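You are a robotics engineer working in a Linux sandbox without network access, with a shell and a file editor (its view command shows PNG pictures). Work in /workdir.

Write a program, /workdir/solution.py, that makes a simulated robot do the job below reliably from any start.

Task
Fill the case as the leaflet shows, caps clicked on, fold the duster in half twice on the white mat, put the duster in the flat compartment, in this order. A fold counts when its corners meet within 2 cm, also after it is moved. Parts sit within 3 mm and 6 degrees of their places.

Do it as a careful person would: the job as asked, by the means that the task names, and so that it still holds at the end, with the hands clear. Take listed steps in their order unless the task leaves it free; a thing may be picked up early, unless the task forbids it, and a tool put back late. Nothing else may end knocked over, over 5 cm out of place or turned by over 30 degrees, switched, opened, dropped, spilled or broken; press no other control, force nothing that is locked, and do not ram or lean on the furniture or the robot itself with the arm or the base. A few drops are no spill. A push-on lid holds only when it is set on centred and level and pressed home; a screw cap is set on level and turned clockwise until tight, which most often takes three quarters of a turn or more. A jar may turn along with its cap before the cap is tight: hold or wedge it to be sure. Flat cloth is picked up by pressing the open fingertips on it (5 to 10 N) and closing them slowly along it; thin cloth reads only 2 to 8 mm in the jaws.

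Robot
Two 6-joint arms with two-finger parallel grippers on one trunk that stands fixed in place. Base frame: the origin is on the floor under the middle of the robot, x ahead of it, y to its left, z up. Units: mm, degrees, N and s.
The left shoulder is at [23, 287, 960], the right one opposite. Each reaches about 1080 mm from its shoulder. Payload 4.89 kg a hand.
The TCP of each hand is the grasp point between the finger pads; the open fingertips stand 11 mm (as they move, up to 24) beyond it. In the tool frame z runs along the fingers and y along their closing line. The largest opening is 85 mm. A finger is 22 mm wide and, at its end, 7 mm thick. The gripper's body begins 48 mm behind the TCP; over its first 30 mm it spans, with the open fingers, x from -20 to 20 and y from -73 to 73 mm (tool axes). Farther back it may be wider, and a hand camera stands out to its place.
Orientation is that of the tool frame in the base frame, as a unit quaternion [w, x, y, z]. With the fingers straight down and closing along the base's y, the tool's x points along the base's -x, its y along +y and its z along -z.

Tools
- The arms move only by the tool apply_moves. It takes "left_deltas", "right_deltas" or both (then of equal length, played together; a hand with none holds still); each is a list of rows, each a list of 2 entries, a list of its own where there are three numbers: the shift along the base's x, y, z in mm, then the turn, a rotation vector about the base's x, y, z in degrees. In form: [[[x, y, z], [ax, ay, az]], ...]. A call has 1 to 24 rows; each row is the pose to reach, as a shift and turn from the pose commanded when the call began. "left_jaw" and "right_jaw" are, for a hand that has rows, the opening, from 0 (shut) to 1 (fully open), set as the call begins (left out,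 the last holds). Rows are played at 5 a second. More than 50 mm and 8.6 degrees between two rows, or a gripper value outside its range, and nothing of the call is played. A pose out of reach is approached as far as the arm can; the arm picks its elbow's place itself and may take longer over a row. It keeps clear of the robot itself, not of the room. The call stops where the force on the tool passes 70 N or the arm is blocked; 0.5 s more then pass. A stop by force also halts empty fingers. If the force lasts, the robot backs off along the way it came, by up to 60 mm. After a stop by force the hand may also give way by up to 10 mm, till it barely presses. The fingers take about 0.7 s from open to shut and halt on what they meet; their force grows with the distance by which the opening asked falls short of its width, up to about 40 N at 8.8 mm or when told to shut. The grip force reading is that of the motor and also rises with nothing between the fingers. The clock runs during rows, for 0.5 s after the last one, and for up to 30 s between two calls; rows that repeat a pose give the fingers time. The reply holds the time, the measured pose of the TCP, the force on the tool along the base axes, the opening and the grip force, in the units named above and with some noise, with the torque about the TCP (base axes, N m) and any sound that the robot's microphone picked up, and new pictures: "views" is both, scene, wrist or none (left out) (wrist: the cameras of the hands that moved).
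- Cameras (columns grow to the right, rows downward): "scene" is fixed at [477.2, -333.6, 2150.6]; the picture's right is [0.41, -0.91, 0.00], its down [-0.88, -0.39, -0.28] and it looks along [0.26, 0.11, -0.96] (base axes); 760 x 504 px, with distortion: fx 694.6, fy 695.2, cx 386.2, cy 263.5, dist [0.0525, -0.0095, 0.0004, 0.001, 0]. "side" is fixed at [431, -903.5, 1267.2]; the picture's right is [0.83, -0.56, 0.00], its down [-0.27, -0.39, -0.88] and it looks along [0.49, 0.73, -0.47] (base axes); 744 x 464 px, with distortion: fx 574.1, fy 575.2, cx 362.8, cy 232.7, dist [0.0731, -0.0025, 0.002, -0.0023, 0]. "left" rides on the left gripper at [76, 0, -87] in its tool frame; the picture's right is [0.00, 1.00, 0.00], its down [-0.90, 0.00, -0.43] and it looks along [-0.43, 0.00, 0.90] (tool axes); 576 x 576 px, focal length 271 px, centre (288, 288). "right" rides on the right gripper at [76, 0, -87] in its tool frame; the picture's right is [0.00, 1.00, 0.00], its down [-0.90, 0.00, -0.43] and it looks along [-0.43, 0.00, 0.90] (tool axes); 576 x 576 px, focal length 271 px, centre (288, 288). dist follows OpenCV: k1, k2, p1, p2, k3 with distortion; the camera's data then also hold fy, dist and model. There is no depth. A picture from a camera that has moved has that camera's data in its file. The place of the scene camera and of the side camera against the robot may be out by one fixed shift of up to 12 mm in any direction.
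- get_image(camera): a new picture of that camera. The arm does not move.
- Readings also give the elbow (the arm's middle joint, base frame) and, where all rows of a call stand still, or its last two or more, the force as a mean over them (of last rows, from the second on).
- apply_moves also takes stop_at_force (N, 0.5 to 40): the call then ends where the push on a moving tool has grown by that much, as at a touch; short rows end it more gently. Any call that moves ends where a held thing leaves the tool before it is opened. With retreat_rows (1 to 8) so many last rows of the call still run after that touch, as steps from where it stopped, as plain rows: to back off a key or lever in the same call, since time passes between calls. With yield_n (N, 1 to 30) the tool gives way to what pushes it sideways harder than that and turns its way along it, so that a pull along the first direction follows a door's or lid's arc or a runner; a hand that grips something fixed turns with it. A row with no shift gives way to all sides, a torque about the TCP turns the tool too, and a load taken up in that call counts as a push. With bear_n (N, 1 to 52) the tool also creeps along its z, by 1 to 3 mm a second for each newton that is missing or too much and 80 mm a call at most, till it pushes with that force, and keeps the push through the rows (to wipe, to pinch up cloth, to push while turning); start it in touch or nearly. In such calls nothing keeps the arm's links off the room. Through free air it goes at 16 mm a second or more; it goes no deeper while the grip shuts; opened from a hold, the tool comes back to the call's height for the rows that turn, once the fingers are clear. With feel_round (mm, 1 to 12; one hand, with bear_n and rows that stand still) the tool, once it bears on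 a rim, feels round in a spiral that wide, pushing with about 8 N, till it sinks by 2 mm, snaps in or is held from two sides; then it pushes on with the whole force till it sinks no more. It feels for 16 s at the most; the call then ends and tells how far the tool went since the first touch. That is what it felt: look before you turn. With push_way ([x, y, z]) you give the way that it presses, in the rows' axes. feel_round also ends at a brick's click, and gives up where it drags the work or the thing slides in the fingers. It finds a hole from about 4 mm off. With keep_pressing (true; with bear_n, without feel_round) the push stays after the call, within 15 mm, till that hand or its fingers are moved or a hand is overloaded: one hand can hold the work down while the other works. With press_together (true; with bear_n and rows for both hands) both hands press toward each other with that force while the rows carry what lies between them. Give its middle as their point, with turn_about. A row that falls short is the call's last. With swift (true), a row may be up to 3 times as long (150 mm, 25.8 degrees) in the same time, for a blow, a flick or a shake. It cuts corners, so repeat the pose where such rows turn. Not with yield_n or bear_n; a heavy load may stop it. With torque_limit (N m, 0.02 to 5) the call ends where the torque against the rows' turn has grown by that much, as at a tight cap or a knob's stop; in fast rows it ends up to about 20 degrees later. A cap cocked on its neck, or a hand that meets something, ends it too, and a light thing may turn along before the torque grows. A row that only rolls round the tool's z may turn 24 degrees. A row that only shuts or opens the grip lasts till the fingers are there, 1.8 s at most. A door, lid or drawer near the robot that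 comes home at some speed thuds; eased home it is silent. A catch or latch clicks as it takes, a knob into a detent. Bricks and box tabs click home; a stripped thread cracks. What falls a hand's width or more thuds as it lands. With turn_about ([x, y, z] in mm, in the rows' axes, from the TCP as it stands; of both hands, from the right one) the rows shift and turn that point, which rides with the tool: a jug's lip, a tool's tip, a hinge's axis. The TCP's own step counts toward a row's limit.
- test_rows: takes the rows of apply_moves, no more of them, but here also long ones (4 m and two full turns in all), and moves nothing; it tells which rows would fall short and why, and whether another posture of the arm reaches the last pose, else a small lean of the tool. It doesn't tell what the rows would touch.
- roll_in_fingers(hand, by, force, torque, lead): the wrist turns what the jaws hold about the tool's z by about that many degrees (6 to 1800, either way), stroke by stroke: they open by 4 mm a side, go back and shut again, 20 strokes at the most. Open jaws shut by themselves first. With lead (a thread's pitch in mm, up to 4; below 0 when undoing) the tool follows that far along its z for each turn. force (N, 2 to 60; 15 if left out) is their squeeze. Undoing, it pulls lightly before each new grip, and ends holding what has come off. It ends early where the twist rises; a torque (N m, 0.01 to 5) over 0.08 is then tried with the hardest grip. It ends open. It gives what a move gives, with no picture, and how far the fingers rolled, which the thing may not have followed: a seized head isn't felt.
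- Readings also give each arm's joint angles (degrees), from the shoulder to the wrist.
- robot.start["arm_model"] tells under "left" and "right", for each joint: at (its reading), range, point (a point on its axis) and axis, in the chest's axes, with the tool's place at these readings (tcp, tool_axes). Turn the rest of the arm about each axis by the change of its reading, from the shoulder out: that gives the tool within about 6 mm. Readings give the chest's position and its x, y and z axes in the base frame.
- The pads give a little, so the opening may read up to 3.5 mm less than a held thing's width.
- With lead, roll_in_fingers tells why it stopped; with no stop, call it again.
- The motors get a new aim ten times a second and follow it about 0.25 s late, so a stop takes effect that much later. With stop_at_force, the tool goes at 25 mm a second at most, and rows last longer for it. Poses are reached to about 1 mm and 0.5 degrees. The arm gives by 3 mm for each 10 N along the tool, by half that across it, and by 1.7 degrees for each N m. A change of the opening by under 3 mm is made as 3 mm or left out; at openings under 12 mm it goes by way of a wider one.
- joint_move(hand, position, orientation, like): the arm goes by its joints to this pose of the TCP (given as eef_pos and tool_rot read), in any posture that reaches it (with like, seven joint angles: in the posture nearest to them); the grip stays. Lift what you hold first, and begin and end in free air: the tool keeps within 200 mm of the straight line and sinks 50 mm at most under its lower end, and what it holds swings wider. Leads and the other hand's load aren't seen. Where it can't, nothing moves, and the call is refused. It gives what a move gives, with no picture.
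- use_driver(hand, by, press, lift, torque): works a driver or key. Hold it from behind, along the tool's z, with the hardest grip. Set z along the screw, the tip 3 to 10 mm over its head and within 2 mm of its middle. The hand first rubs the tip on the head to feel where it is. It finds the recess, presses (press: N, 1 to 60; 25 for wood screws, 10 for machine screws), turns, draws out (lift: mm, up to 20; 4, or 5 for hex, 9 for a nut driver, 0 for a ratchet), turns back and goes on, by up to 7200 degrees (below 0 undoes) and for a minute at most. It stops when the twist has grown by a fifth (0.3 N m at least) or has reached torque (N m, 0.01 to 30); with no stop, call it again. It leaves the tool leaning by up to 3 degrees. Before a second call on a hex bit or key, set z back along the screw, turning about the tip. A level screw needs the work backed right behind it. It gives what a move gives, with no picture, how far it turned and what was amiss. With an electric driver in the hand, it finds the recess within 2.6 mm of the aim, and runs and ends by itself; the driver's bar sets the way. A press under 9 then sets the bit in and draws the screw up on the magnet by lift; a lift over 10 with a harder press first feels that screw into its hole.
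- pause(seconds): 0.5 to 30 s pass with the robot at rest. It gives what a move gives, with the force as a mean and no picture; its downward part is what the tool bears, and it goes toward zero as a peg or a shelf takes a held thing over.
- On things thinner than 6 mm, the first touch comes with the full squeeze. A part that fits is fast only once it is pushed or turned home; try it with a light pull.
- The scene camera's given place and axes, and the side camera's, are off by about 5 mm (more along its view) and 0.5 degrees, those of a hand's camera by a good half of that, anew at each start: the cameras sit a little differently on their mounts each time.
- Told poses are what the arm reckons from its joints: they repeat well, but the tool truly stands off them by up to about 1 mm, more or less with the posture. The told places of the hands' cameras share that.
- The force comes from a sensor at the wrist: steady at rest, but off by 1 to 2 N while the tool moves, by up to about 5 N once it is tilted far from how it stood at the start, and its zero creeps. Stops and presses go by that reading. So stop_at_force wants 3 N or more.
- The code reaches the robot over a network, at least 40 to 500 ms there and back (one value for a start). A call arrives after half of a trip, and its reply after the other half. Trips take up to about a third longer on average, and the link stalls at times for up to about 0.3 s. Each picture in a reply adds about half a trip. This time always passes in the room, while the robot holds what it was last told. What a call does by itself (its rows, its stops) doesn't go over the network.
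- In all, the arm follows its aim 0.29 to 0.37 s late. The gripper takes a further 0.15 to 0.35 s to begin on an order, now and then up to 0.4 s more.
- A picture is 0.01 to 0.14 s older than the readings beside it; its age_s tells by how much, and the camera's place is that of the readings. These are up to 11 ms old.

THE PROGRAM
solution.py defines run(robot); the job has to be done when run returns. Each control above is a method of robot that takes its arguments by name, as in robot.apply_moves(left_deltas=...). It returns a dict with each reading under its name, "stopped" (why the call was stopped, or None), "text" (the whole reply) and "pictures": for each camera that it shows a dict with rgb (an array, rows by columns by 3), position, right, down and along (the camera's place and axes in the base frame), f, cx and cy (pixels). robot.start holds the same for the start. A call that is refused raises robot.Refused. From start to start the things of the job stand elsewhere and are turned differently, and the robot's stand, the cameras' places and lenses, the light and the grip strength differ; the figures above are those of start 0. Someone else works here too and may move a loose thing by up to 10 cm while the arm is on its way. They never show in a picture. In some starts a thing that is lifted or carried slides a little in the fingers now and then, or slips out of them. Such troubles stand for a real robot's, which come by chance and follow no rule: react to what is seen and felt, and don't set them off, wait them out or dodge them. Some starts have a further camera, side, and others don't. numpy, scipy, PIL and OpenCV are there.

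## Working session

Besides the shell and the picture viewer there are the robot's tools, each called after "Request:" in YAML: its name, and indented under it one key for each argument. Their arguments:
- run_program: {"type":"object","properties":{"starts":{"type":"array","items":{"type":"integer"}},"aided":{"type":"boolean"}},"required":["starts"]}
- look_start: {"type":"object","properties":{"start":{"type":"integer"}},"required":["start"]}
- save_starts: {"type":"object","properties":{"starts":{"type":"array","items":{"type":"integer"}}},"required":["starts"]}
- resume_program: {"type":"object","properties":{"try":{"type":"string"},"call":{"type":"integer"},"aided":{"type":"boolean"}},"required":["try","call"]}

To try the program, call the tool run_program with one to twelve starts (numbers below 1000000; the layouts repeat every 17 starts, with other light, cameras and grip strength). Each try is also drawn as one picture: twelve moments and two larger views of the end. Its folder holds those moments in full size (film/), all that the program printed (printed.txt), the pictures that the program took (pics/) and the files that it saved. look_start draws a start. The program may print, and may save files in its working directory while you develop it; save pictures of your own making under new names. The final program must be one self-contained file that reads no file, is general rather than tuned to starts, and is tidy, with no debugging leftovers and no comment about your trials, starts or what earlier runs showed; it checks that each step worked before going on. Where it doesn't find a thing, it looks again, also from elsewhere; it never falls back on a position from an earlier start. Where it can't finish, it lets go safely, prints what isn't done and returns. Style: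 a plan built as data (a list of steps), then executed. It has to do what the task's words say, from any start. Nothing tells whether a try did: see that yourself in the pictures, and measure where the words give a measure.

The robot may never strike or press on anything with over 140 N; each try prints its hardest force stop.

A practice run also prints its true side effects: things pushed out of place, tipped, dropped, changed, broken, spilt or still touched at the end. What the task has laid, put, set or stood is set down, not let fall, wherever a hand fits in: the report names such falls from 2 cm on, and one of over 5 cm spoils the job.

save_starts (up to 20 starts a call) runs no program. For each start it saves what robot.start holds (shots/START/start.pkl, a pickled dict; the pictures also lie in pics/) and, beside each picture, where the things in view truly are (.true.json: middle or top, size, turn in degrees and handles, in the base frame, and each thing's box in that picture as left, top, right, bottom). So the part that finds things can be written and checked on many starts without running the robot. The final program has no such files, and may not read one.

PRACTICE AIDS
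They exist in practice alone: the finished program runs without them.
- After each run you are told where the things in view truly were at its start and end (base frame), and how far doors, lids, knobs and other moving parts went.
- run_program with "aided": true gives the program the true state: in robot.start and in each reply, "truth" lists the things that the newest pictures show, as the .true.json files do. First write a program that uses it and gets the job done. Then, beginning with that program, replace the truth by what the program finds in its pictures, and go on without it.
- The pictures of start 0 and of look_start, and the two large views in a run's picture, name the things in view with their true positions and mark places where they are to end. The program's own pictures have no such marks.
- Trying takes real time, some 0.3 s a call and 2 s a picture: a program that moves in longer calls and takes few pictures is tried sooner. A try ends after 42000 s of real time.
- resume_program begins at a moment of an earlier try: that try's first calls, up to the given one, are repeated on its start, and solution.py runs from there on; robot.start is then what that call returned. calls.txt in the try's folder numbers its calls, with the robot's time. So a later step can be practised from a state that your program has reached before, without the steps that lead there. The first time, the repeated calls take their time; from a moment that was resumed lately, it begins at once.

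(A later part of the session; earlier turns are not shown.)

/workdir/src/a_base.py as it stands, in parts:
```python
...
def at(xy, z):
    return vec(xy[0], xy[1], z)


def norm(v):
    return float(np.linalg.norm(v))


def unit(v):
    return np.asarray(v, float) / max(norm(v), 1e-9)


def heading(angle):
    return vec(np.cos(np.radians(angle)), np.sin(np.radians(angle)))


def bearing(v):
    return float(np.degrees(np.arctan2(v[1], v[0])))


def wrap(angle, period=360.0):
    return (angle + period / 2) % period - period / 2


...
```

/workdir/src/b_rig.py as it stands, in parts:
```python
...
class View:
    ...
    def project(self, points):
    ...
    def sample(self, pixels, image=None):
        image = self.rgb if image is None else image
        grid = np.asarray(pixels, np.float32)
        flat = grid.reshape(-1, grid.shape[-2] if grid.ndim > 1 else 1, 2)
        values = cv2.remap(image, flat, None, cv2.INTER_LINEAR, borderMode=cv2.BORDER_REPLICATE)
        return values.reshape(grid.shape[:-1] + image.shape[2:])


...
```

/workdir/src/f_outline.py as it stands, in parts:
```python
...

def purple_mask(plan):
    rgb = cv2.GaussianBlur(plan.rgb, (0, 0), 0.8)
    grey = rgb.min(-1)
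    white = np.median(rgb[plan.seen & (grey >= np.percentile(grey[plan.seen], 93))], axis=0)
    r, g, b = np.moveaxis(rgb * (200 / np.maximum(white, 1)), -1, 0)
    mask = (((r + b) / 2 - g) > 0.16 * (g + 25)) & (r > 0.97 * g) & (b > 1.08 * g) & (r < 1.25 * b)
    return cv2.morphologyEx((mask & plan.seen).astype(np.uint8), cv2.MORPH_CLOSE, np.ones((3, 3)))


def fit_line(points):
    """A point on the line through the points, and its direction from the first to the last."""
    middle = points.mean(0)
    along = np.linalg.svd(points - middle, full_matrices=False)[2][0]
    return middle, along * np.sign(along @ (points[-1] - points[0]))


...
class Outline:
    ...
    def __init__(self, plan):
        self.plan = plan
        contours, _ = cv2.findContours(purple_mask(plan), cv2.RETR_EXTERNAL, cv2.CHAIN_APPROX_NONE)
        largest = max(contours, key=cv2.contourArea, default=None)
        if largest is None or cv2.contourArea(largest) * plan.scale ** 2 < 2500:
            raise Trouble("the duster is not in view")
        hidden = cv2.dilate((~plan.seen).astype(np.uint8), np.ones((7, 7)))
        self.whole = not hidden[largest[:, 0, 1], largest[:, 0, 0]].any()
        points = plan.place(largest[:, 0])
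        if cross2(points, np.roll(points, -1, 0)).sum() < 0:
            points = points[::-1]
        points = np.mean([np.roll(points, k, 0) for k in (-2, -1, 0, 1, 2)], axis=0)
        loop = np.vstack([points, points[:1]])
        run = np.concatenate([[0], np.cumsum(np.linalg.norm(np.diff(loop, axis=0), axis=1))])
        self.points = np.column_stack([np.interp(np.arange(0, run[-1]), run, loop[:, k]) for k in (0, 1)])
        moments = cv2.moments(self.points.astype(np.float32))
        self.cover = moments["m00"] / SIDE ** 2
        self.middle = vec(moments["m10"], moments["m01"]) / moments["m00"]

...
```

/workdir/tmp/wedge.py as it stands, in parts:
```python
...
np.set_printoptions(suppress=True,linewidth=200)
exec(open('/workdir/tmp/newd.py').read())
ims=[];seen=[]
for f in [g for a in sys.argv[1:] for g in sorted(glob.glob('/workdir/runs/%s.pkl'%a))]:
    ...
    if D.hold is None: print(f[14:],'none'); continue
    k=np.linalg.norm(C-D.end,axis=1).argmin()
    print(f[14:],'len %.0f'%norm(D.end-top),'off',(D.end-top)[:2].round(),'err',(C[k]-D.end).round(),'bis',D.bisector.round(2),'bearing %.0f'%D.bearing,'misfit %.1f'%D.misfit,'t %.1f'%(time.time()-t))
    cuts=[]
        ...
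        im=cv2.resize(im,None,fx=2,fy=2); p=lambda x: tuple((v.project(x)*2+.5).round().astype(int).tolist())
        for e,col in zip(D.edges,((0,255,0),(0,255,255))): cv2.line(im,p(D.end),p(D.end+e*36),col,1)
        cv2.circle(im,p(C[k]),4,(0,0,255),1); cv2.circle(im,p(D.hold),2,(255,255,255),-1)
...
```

View /workdir/tmp/m.png

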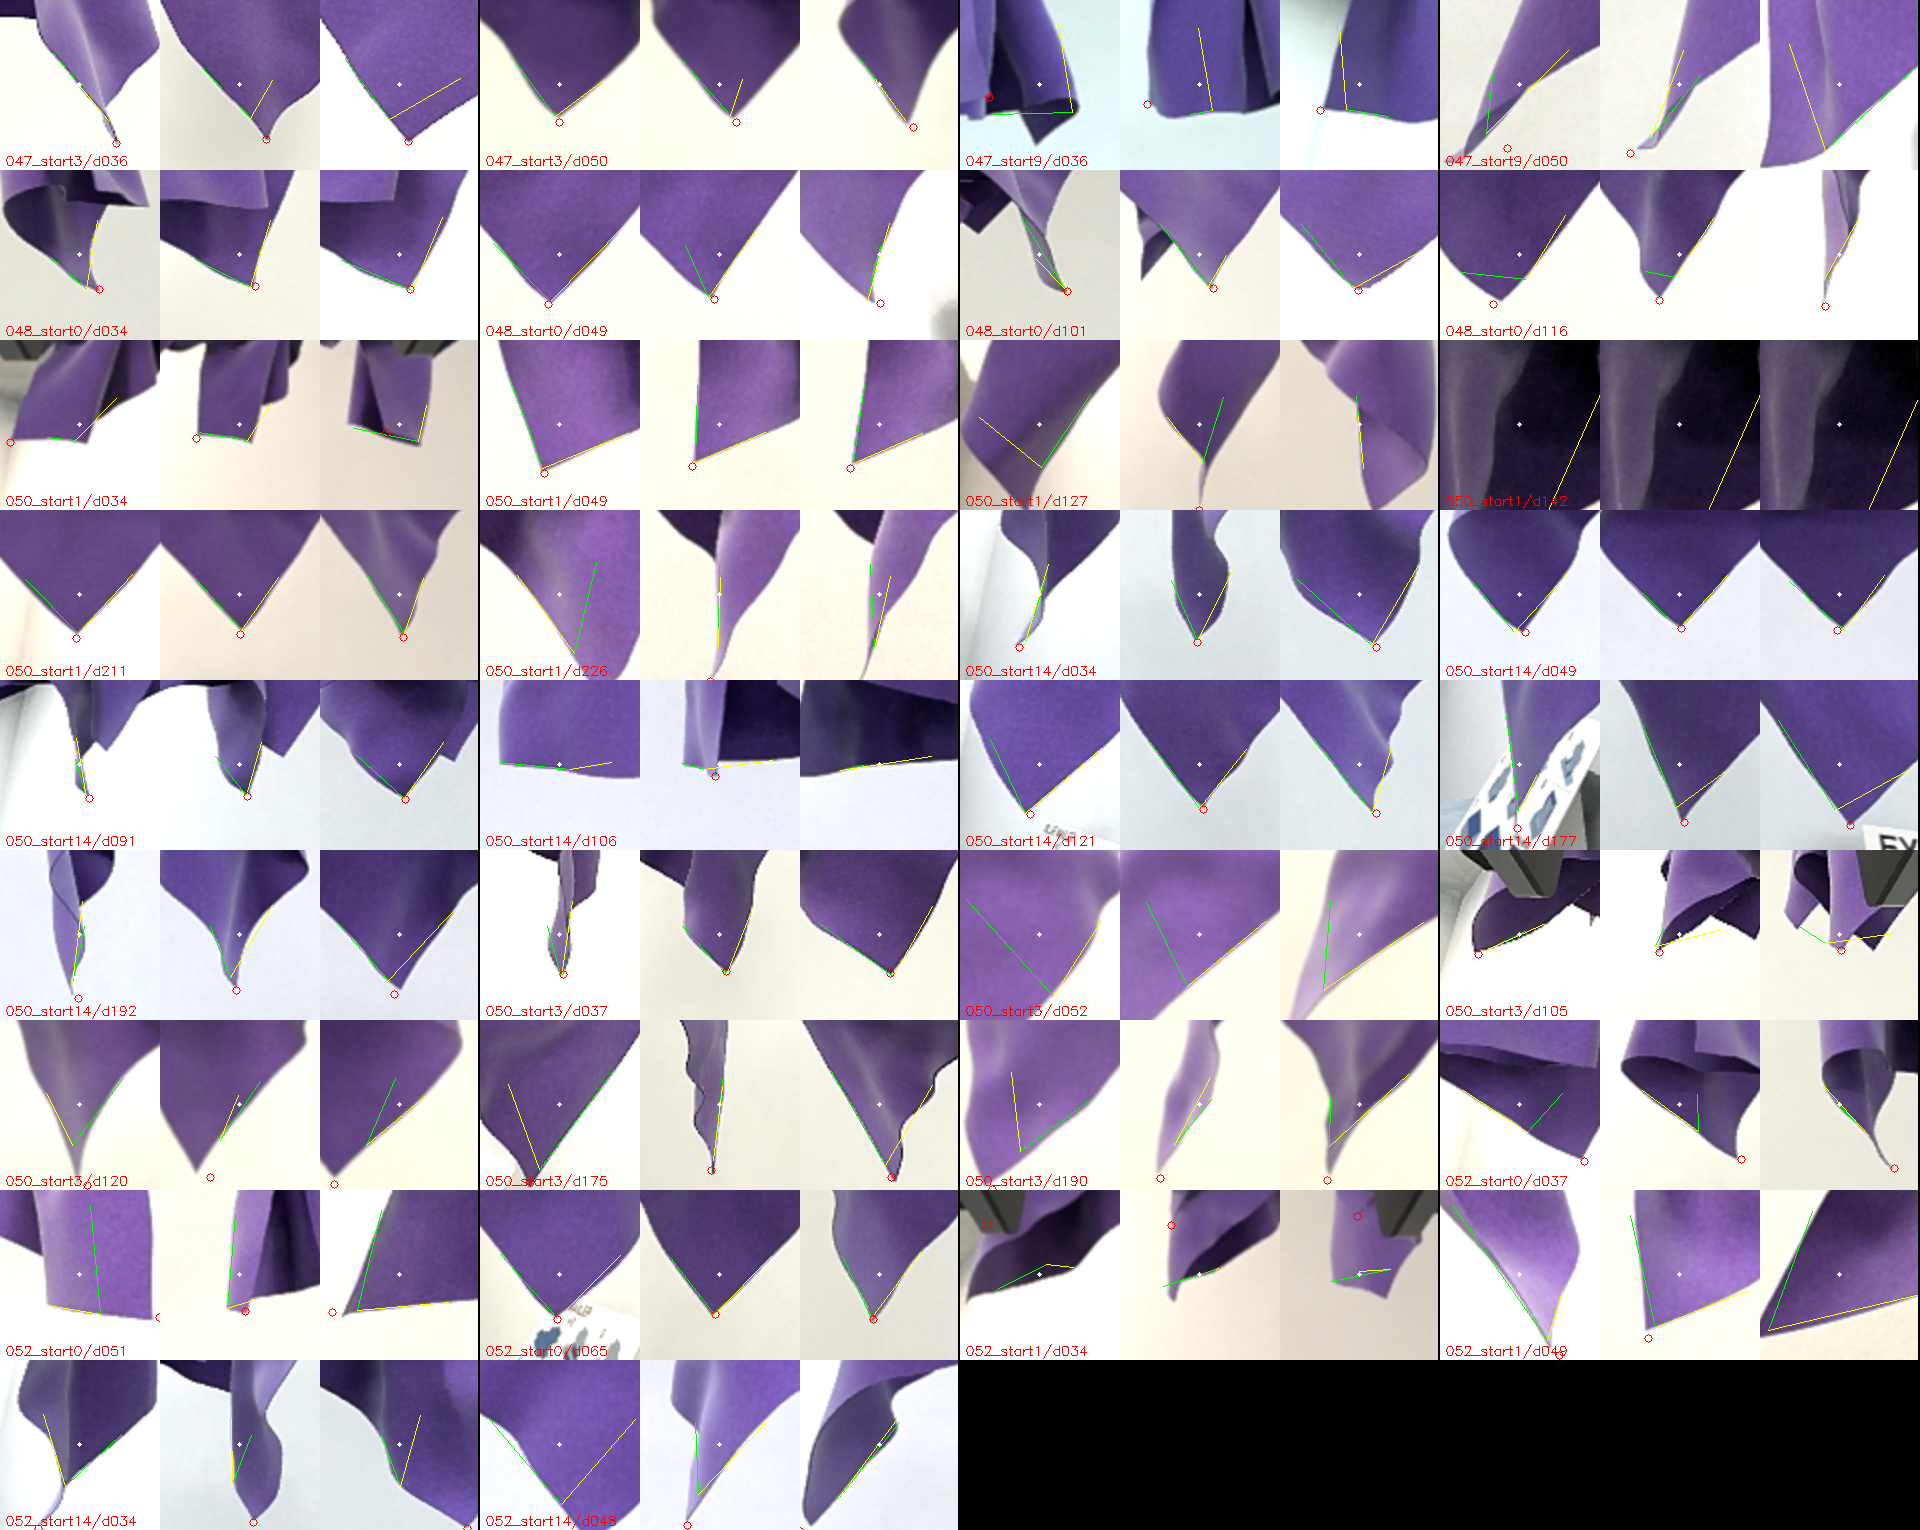

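```bash
cd /workdir; cat > tmp/newd.py <<'E'
def purple(rgb, seen, least):
    rgb = cv2.GaussianBlur(rgb.astype(np.float32), (0, 0), 0.8)
    grey = rgb.min(-1)
    white = np.median(rgb[seen & (grey >= np.percentile(grey[seen], 80))], axis=0)
    r, g, b = np.moveaxis(rgb * (200 / np.maximum(white, 1)), -1, 0)
    mask = (((r + b) / 2 - g) > least * (g + 25)) & (r > 0.97 * g) & (b > (1 + least / 2) * g) & (r < 1.25 * b)
    return cv2.morphologyEx((mask & seen).astype(np.uint8), cv2.MORPH_CLOSE, np.ones((3, 3)))

import os
class Dangle:
    """The lowest corner of the hanging duster, from pictures taken on several sides of it."""

    def __init__(self, views, top):
        maps, self.hold = [], None
        points = top + np.mgrid[-130:131:2.5, -130:131:2.5, -410:-90:2.5].reshape(3, -1).T
        for view in views:
            mask = purple(view.rgb, view.free > 0, float(os.environ.get('TH',0.07)))
            outside, inside = (cv2.distanceTransform(side, cv2.DIST_L2, 5) for side in (1 - mask, mask))
            maps.append(outside - inside)
            column, row = np.clip(view.project(points).round().astype(int), 0, len(mask) - 1).T
            points = points[outside[row, column] < float(os.environ.get('DI',3))]
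        if len(points) < 200:
            return
        self.end = points[points[:, 2] < np.sort(points[:, 2])[3] + 4].mean(0)
        angles = np.mgrid[0:180:6, -48:49:6, -48:49:6].reshape(3, -1).T
        frames = Rotation.from_euler("zxy", angles, degrees=True).as_matrix()
        wedges = np.array([[0.68, 0, 0.73], [-0.68, 0, 0.73]]) @ frames.transpose(0, 2, 1)
        edges = (self.end + np.arange(12, 43, 6)[:, None, None, None] * wedges).transpose(1, 0, 2, 3).reshape(len(wedges), -1, 3)
        errors = np.hstack([view.sample(view.project(edges), image) for view, image in zip(views, maps)])
        costs = (np.clip(errors, -6, 99) ** 2).mean(1) + (angles[:, 1:] ** 2).sum(1) / 1500
        self.edges = wedges[costs.argmin()]
        self.bisector = unit(self.edges.sum(0))
        self.hold = self.end + self.bisector * 18
        self.bearing = wrap(bearing(np.cross(*self.edges)) + 90, 180)
        self.misfit = np.sqrt(costs.min())
E
python3 tmp/wedge.py '047*/d*' '048_start0/d*' '050*/d*' '052*/d*' 2>&1 | cut -c1-150
```

```text
047_start3/d036.pkl len 289 off [ -0. -23.] err [-1. -1. -5.] bis [0.4  0.1  0.91] bearing -38 misfit 3.8 t 0.3
047_start3/d050.pkl len 334 off [58. 15.] err [-4. -1. -3.] bis [-0.49 -0.21  0.85] bearing -62 misfit 3.1 t 0.2
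047_start9/d036.pkl len 241 off [-36. -17.] err [-6. 27.  5.] bis [0.56 0.31 0.77] bearing 54 misfit 4.1 t 0.2
047_start9/d050.pkl len 368 off [21. 69.] err [ 23.   1. -10.] bis [ 0.08 -0.59  0.8 ] bearing 11 misfit 3.6 t 0.2
048_start0/d034.pkl len 259 off [41.  7.] err [ 4. -5. -1.] bis [-0.4   0.1   0.91] bearing -41 misfit 3.3 t 0.2
048_start0/d049.pkl len 357 off [ 21. -20.] err [-7.  1. -2.] bis [-0.5  -0.1   0.86] bearing -62 misfit 3.3 t 0.4
048_start0/d101.pkl len 199 off [-10. -32.] err [ 1. -3. -3.] bis [0.19 0.41 0.89] bearing -21 misfit 3.5 t 0.2
048_start0/d116.pkl len 348 off [ 71. -13.] err [-0.  4. -9.] bis [-0.4  -0.1   0.91] bearing -70 misfit 3.6 t 0.3
050_start1/d034.pkl len 151 off [8. 3.] err [-1. 14.  3.] bis [0.56 0.31 0.77] bearing -5 misfit 3.9 t 0.2
050_start1/d049.pkl len 320 off [35. 38.] err [-4.  7. -4.] bis [ 0.18 -0.5   0.85] bearing 73 misfit 3.1 t 0.3
050_start1/d127.pkl len 284 off [ 6. 16.] err [  4.   6. -11.] bis [-0.17 -0.59  0.79] bearing 29 misfit 3.8 t 0.2
050_start1/d142.pkl len 361 off [-45.  16.] err [54. 21. 21.] bis [0.5  0.67 0.55] bearing 84 misfit 61.3 t 0.2
050_start1/d211.pkl len 240 off [28.  9.] err [ 2.  2. -4.] bis [-0.1   0.    0.99] bearing -30 misfit 2.8 t 0.2
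050_start1/d226.pkl len 346 off [6. 6.] err [ -1.   4. -11.] bis [-0.21 -0.1   0.97] bearing 19 misfit 3.6 t 0.2
050_start14/d034.pkl len 283 off [ 7. -2.] err [-3. -3. -4.] bis [0.2  0.21 0.96] bearing 61 misfit 4.1 t 0.2
050_start14/d049.pkl len 341 off [72. 17.] err [-6. -1. -3.] bis [ 0.4  -0.59  0.7 ] bearing 14 misfit 3.3 t 0.2
050_start14/d091.pkl len 178 off [28.  9.] err [ 6.  3. -3.] bis [0.31 0.   0.95] bearing -90 misfit 3.3 t 0.2
050_start14/d106.pkl len 275 off [-13.  30.] err [-14.   1.  -3.] bis [0.57 0.21 0.79] bearing -3 misfit 4.0 t 0.2
050_start14/d121.pkl len 340 off [26. 18.] err [-1. -3. -3.] bis [0.15 0.67 0.73] bearing 11 misfit 3.4 t 0.2
050_start14/d177.pkl len 340 off [34. 19.] err [-0. -2. -7.] bis [-0.4  -0.21  0.89] bearing 77 misfit 3.5 t 0.3
050_start14/d192.pkl len 358 off [51. 18.] err [-3. -1. -7.] bis [-0.31  0.    0.95] bearing -59 misfit 2.7 t 0.2
050_start3/d037.pkl len 293 off [32. -3.] err [ 1. -1. -1.] bis [0.   0.1  0.99] bearing 84 misfit 3.5 t 0.2
050_start3/d052.pkl len 353 off [ 7. 57.] err [-3.  1. -4.] bis [0.   0.1  0.99] bearing 30 misfit 3.9 t 0.2
050_start3/d105.pkl len 183 off [-30.   7.] err [ 5. 13.  2.] bis [0.61 0.41 0.68] bearing -66 misfit 7.0 t 0.2
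050_start3/d120.pkl len 360 off [34. -9.] err [-3. -1. -8.] bis [-0.41  0.    0.91] bearing -83 misfit 3.7 t 0.2
050_start3/d175.pkl len 352 off [  2. -28.] err [-1.  0. -5.] bis [ 0.1  -0.21  0.97] bearing 29 misfit 3.3 t 0.2
050_start3/d190.pkl len 359 off [47. 41.] err [-1.  0. -6.] bis [-0.3  -0.21  0.93] bearing 4 misfit 3.3 t 0.2
052_start0/d037.pkl len 248 off [15. 34.] err [ 20.  -8. -13.] bis [-0.33  0.59  0.74] bearing -3 misfit 3.9 t 0.2
052_start0/d051.pkl len 293 off [-21.  45.] err [-17.   2.  -3.] bis [ 0.57 -0.21  0.79] bearing -31 misfit 3.6 t 0.4
052_start0/d065.pkl len 358 off [31. 19.] err [-1.  1. -3.] bis [-0.37 -0.41  0.83] bearing -43 misfit 3.1 t 0.3
052_start1/d034.pkl len 179 off [-5.  9.] err [-1. -0. -7.] bis [0.64 0.31 0.71] bearing -82 misfit 5.3 t 0.2
052_start1/d049.pkl len 340 off [-29.  48.] err [-10.   9.  -3.] bis [ 0.74 -0.1   0.67] bearing -45 misfit 3.8 t 0.2
052_start14/d034.pkl len 283 off [ 7. -3.] err [-4. -2. -4.] bis [0.2  0.21 0.96] bearing 55 misfit 4.3 t 0.2
052_start14/d048.pkl len 337 off [-12.  60.] err [-0.  2. -6.] bis [ 0.2  -0.31  0.93] bearing 21 misfit 3.9 t 0.2
```

View /workdir/tmp/m.png

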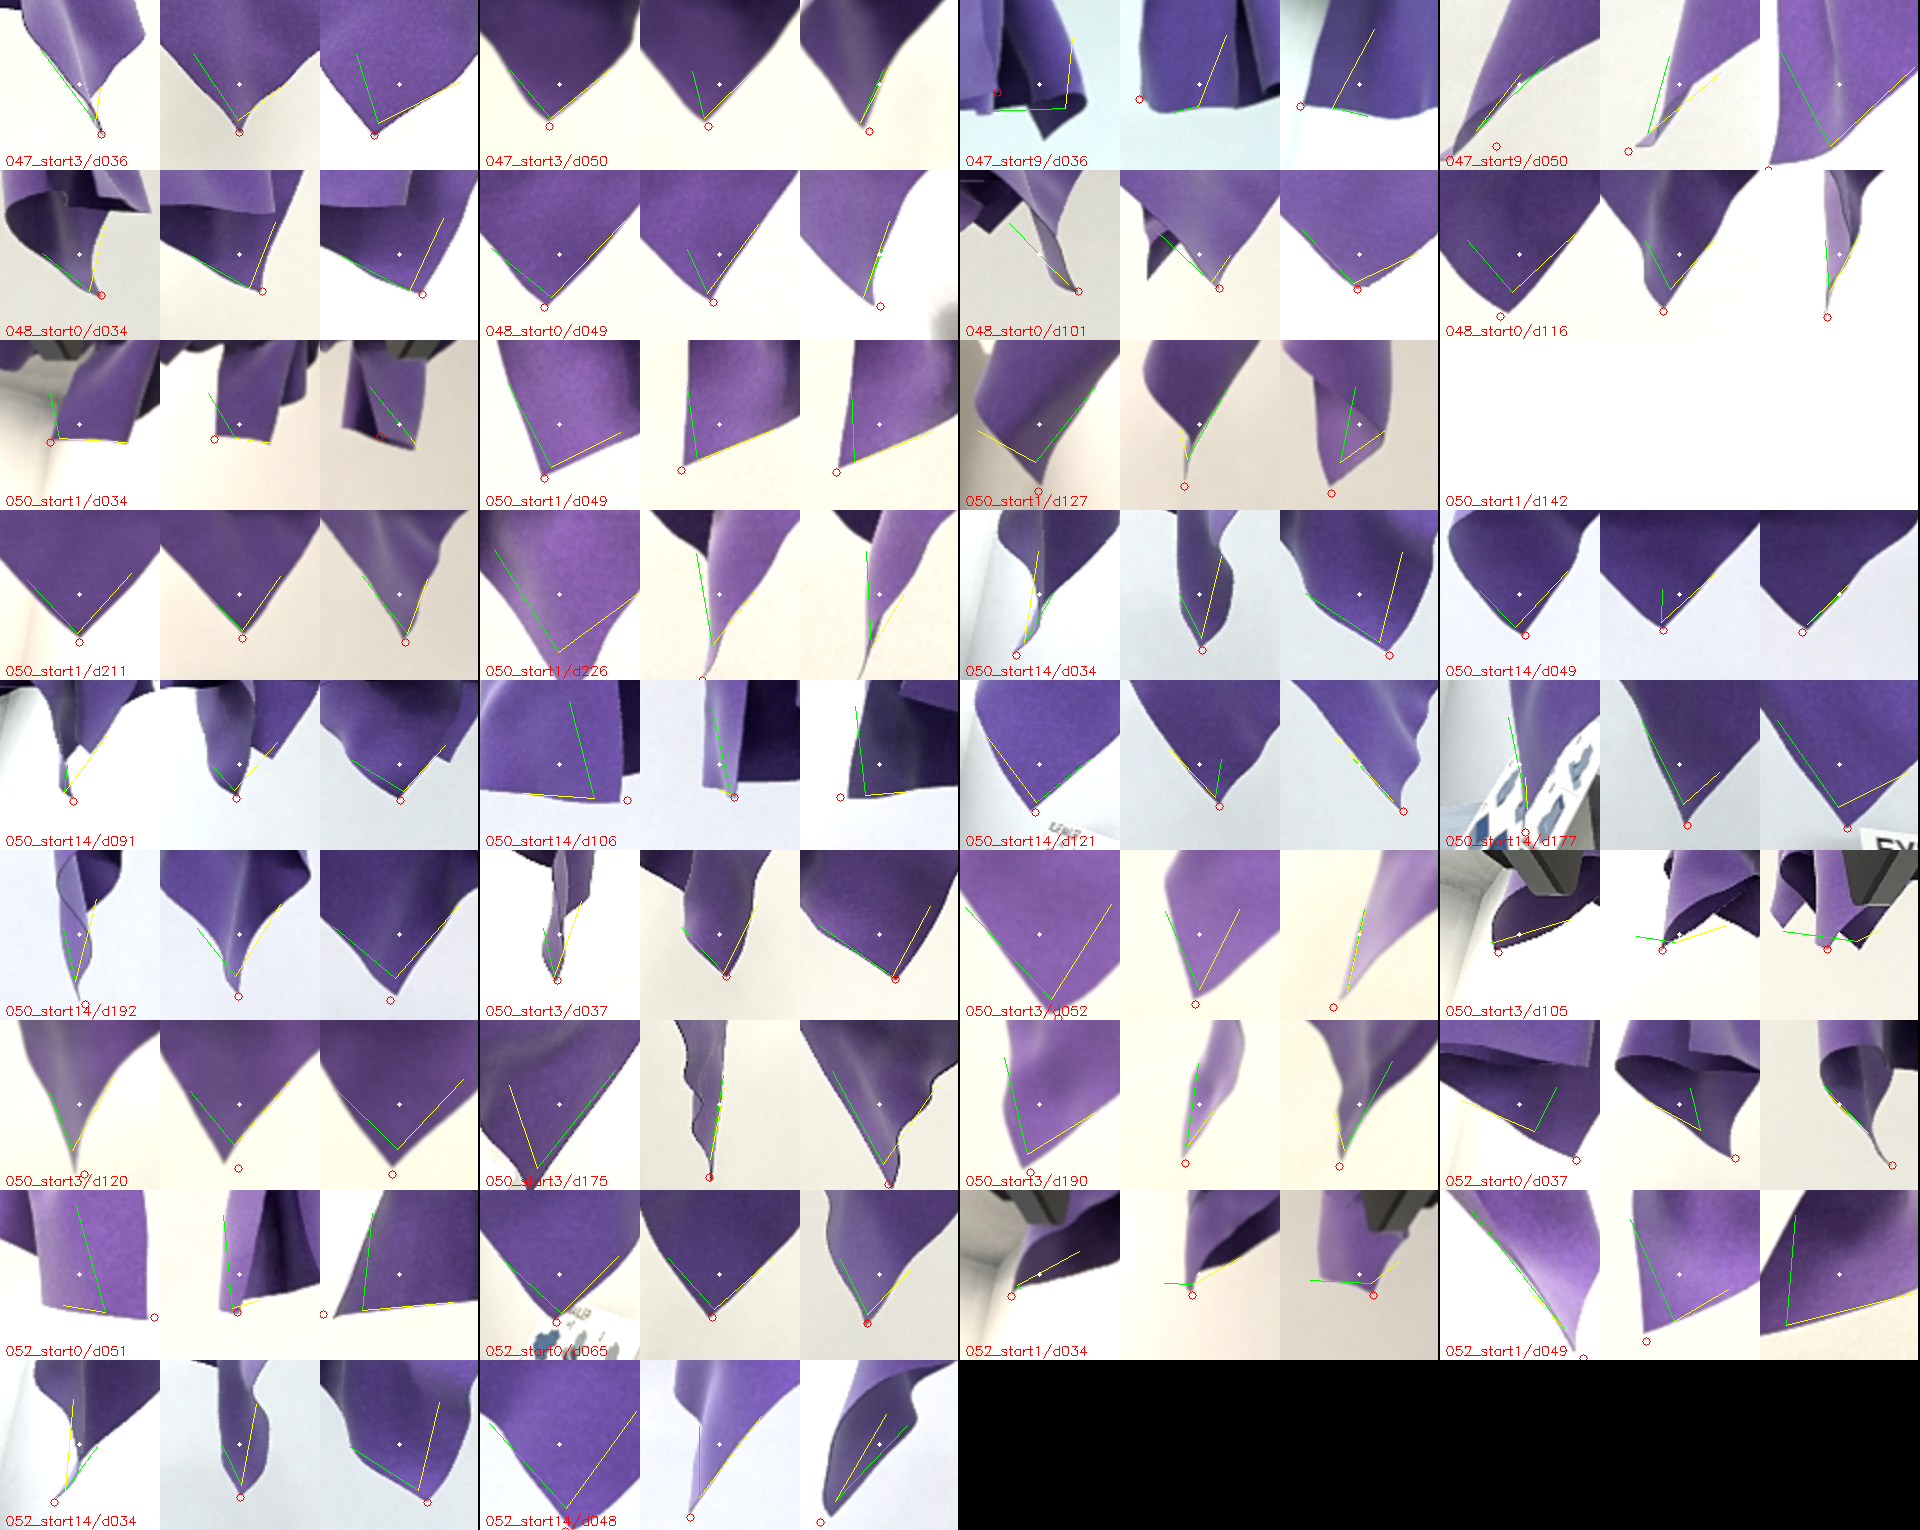

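```bash
cd /workdir; python3 - <<'E'
p='/workdir/src/f_outline.py'; s=open(p).read()
def rep(a,b):
    global s
    assert s.count(a)==1,(s.count(a),a); s=s.replace(a,b)
a=s.index('def purple_mask'); b=s.index('def fit_line')
s=s[:a]+'''def purple_mask(rgb, seen, least):
    """Where a picture is more purple than `least`, after white balance."""
    rgb = cv2.GaussianBlur(rgb.astype(np.float32), (0, 0), 0.8)
    grey = rgb.min(-1)
    white = np.median(rgb[seen & (grey >= np.percentile(grey[seen], 90))], axis=0)
    r, g, b = np.moveaxis(rgb * (200 / np.maximum(white, 1)), -1, 0)
    mask = ((r + b) / 2 - g > least * (g + 25)) & (r > 0.97 * g) & (b > (1 + least / 2) * g) & (r < 1.25 * b)
    return cv2.morphologyEx((mask & seen).astype(np.uint8), cv2.MORPH_CLOSE, np.ones((3, 3)))


'''+s[b:]
rep('purple_mask(plan), cv2','purple_mask(plan.rgb, plan.seen, 0.16), cv2')
a=s.index('class Dangle')
s=s[:a]+'''def silhouette(view):
    """The duster in a picture, with the thin line that it makes where it is seen edge-on."""
    mask, grey = purple_mask(view.rgb, view.free > 0, 0.08), view.rgb.min(-1)
    thin = cv2.morphologyEx(grey, cv2.MORPH_BLACKHAT, np.ones((7, 7))) > 0.12 * grey + 8
    return mask | (thin & cv2.dilate(cv2.erode(mask, np.ones((3, 3))), np.ones((61, 61))) & view.free)


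class Dangle:
    """The lowest end of the hanging duster, carved out of space by pictures from several sides."""

    def __init__(self, views, top):
        points = top + np.mgrid[-130:131:2.5, -130:131:2.5, -410:-90:2.5].reshape(3, -1).T
        masks = [cv2.dilate(silhouette(view), np.ones((7, 7))) for view in views]
        for view, mask in zip(views, masks):
            column, row = np.clip(view.project(points).round().astype(int), 0, len(mask) - 1).T
            points = points[mask[row, column] > 0]
        self.hold = None
        if len(points) < 200:
            return
        end = points[points[:, 2] < np.sort(points[:, 2])[3] + 4].mean(0)
        shell = points[np.abs(np.linalg.norm(points - end, axis=1) - 28) < 6]
        self.hold, self.offset = end + unit(shell.mean(0) - end) * 19, end - top
        sights = np.array([bearing(self.hold - view.position) for view in views])
        widths = []
        for view, mask, sight in zip(views, masks, sights):
            line = self.hold + np.arange(-40, 41)[:, None] * at(heading(sight + 90), 0)
            inside = view.sample(view.project(line), mask) > 0
            widths.append(inside[40:].cumprod().sum() + inside[39::-1].cumprod().sum() - 8)
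        bearings = np.arange(-90, 90, 5)
        shares = np.abs(np.sin(np.radians(bearings[:, None] - sights)))
        sizes = np.clip(shares @ widths / (shares ** 2).sum(1), 25, 60)
        self.bearing = bearings[((shares * sizes[:, None] - widths) ** 2).sum(1).argmin()]  # of the end's face
        self.widths = np.array(widths)
'''
open(p,'w').write(s)
s=open('/workdir/tmp/wedge.py').read()
s=s.replace("exec(open('/workdir/tmp/newd.py').read())\n","").replace("    k=np.linalg","    D.end=D.offset+top; k=np.linalg").replace("'bis',D.bisector.round(2),","").replace("'misfit %.1f'%D.misfit","D.widths").replace("for e,col in zip(D.edges,((0,255,0),(0,255,255))): cv2.line(im,p(D.end),p(D.end+e*36),col,1)","e=at(heading(D.bearing),0)*19; cv2.line(im,p(D.hold-e),p(D.hold+e),(0,255,255),1); cv2.circle(im,p(D.end),2,(0,255,0),-1)")
open('/workdir/tmp/wedge.py','w').write(s)
E
python3 tmp/wedge.py '047*/d*' '048_start0/d*' '050*/d*' '052*/d*' 2>&1 | cut -c1-150
```

```text
047_start3/d036.pkl len 294 off [ -1. -24.] err [-0.  0.  0.] bearing -30 [11 41 46] t 0.3
047_start3/d050.pkl len 334 off [58. 15.] err [-4. -1. -3.] bearing -90 [46 47 27] t 0.2
047_start9/d036.pkl len 244 off [-40. -19.] err [-3. 29.  8.] bearing -60 [49 60 51] t 0.3
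047_start9/d050.pkl len 371 off [24. 70.] err [20. -0. -8.] bearing 0 [15 10 37] t 0.3
048_start0/d034.pkl len 259 off [40.  7.] err [ 4. -5. -1.] bearing -30 [26 48 56] t 0.2
048_start0/d049.pkl len 357 off [ 22. -19.] err [-8.  1. -2.] bearing 85 [48 49 30] t 0.2
048_start0/d101.pkl len 201 off [ -9. -33.] err [ 1. -2. -1.] bearing -25 [ 3 45 45] t 0.2
048_start0/d116.pkl len 359 off [ 75. -13.] err [-5.  3.  0.] bearing -55 [41 24  5] t 0.3
050_start1/d034.pkl len 153 off [7. 2.] err [ 0. 16.  5.] bearing -50 [39 34 39] t 0.2
050_start1/d049.pkl len 322 off [35. 40.] err [-3.  5. -1.] bearing 60 [51 48 44] t 0.2
050_start1/d127.pkl len 292 off [10. 21.] err [ 1.  1. -4.] bearing 40 [26  7 22] t 0.2
050_start1/d142.pkl len 384 off [-58.  16.] err [67. 20. 43.] bearing -5 [-7 -7 -7] t 0.2
050_start1/d211.pkl len 243 off [29. 10.] err [ 1.  1. -1.] bearing -20 [43 36 18] t 0.2
050_start1/d226.pkl len 354 off [4. 8.] err [ 1.  2. -3.] bearing 5 [32 10  5] t 0.2
050_start14/d034.pkl len 286 off [ 6. -4.] err [-2. -2. -2.] bearing 65 [ 4 20 40] t 0.2
050_start14/d049.pkl len 344 off [72. 16.] err [-6.  0. -0.] bearing 80 [40 50 40] t 0.2
050_start14/d091.pkl len 181 off [30. 10.] err [ 5.  1. -0.] bearing 65 [ 4 22 50] t 0.2
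050_start14/d106.pkl len 278 off [-16.  30.] err [-11.   1.  -1.] bearing 70 [66 54 49] t 0.3
050_start14/d121.pkl len 342 off [26. 18.] err [-1. -3. -1.] bearing -30 [42 40 25] t 0.2
050_start14/d177.pkl len 349 off [45. 21.] err [-12.  -5.   1.] bearing -70 [30 35 44] t 0.2
050_start14/d192.pkl len 363 off [52. 18.] err [-4. -0. -2.] bearing -30 [10 17 33] t 0.2
050_start3/d037.pkl len 293 off [31. -4.] err [ 2. -0. -1.] bearing 70 [ 5 30 47] t 0.2
050_start3/d052.pkl len 353 off [ 7. 57.] err [-3.  2. -4.] bearing 45 [50 42 14] t 0.2
050_start3/d105.pkl len 186 off [-33.   7.] err [ 9. 13.  5.] bearing 25 [13  9  7] t 0.2
050_start3/d120.pkl len 363 off [35. -9.] err [-4. -1. -5.] bearing -70 [16 38 49] t 0.2
050_start3/d175.pkl len 357 off [  1. -28.] err [-0.  0. -1.] bearing 20 [30  6 17] t 0.2
050_start3/d190.pkl len 361 off [47. 41.] err [-2.  0. -3.] bearing 10 [36 14 11] t 0.2
052_start0/d037.pkl len 261 off [31. 28.] err [ 4. -2. -0.] bearing 0 [47 33  5] t 0.3
052_start0/d051.pkl len 295 off [-26.  46.] err [-13.   0.  -1.] bearing -90 [31 41 49] t 0.2
052_start0/d065.pkl len 361 off [33. 20.] err [-3. -0. -0.] bearing -35 [43 44 26] t 0.2
052_start1/d034.pkl len 184 off [-6.  9.] err [-0. -0. -2.] bearing 50 [20  9 28] t 0.2
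052_start1/d049.pkl len 340 off [-29.  47.] err [-11.   9.  -3.] bearing -75 [22 50 53] t 0.2
052_start14/d034.pkl len 286 off [ 6. -4.] err [-3. -2. -2.] bearing 65 [ 4 19 40] t 0.2
052_start14/d048.pkl len 339 off [-11.  60.] err [-2.  2. -4.] bearing 15 [46 13 15] t 0.2
```

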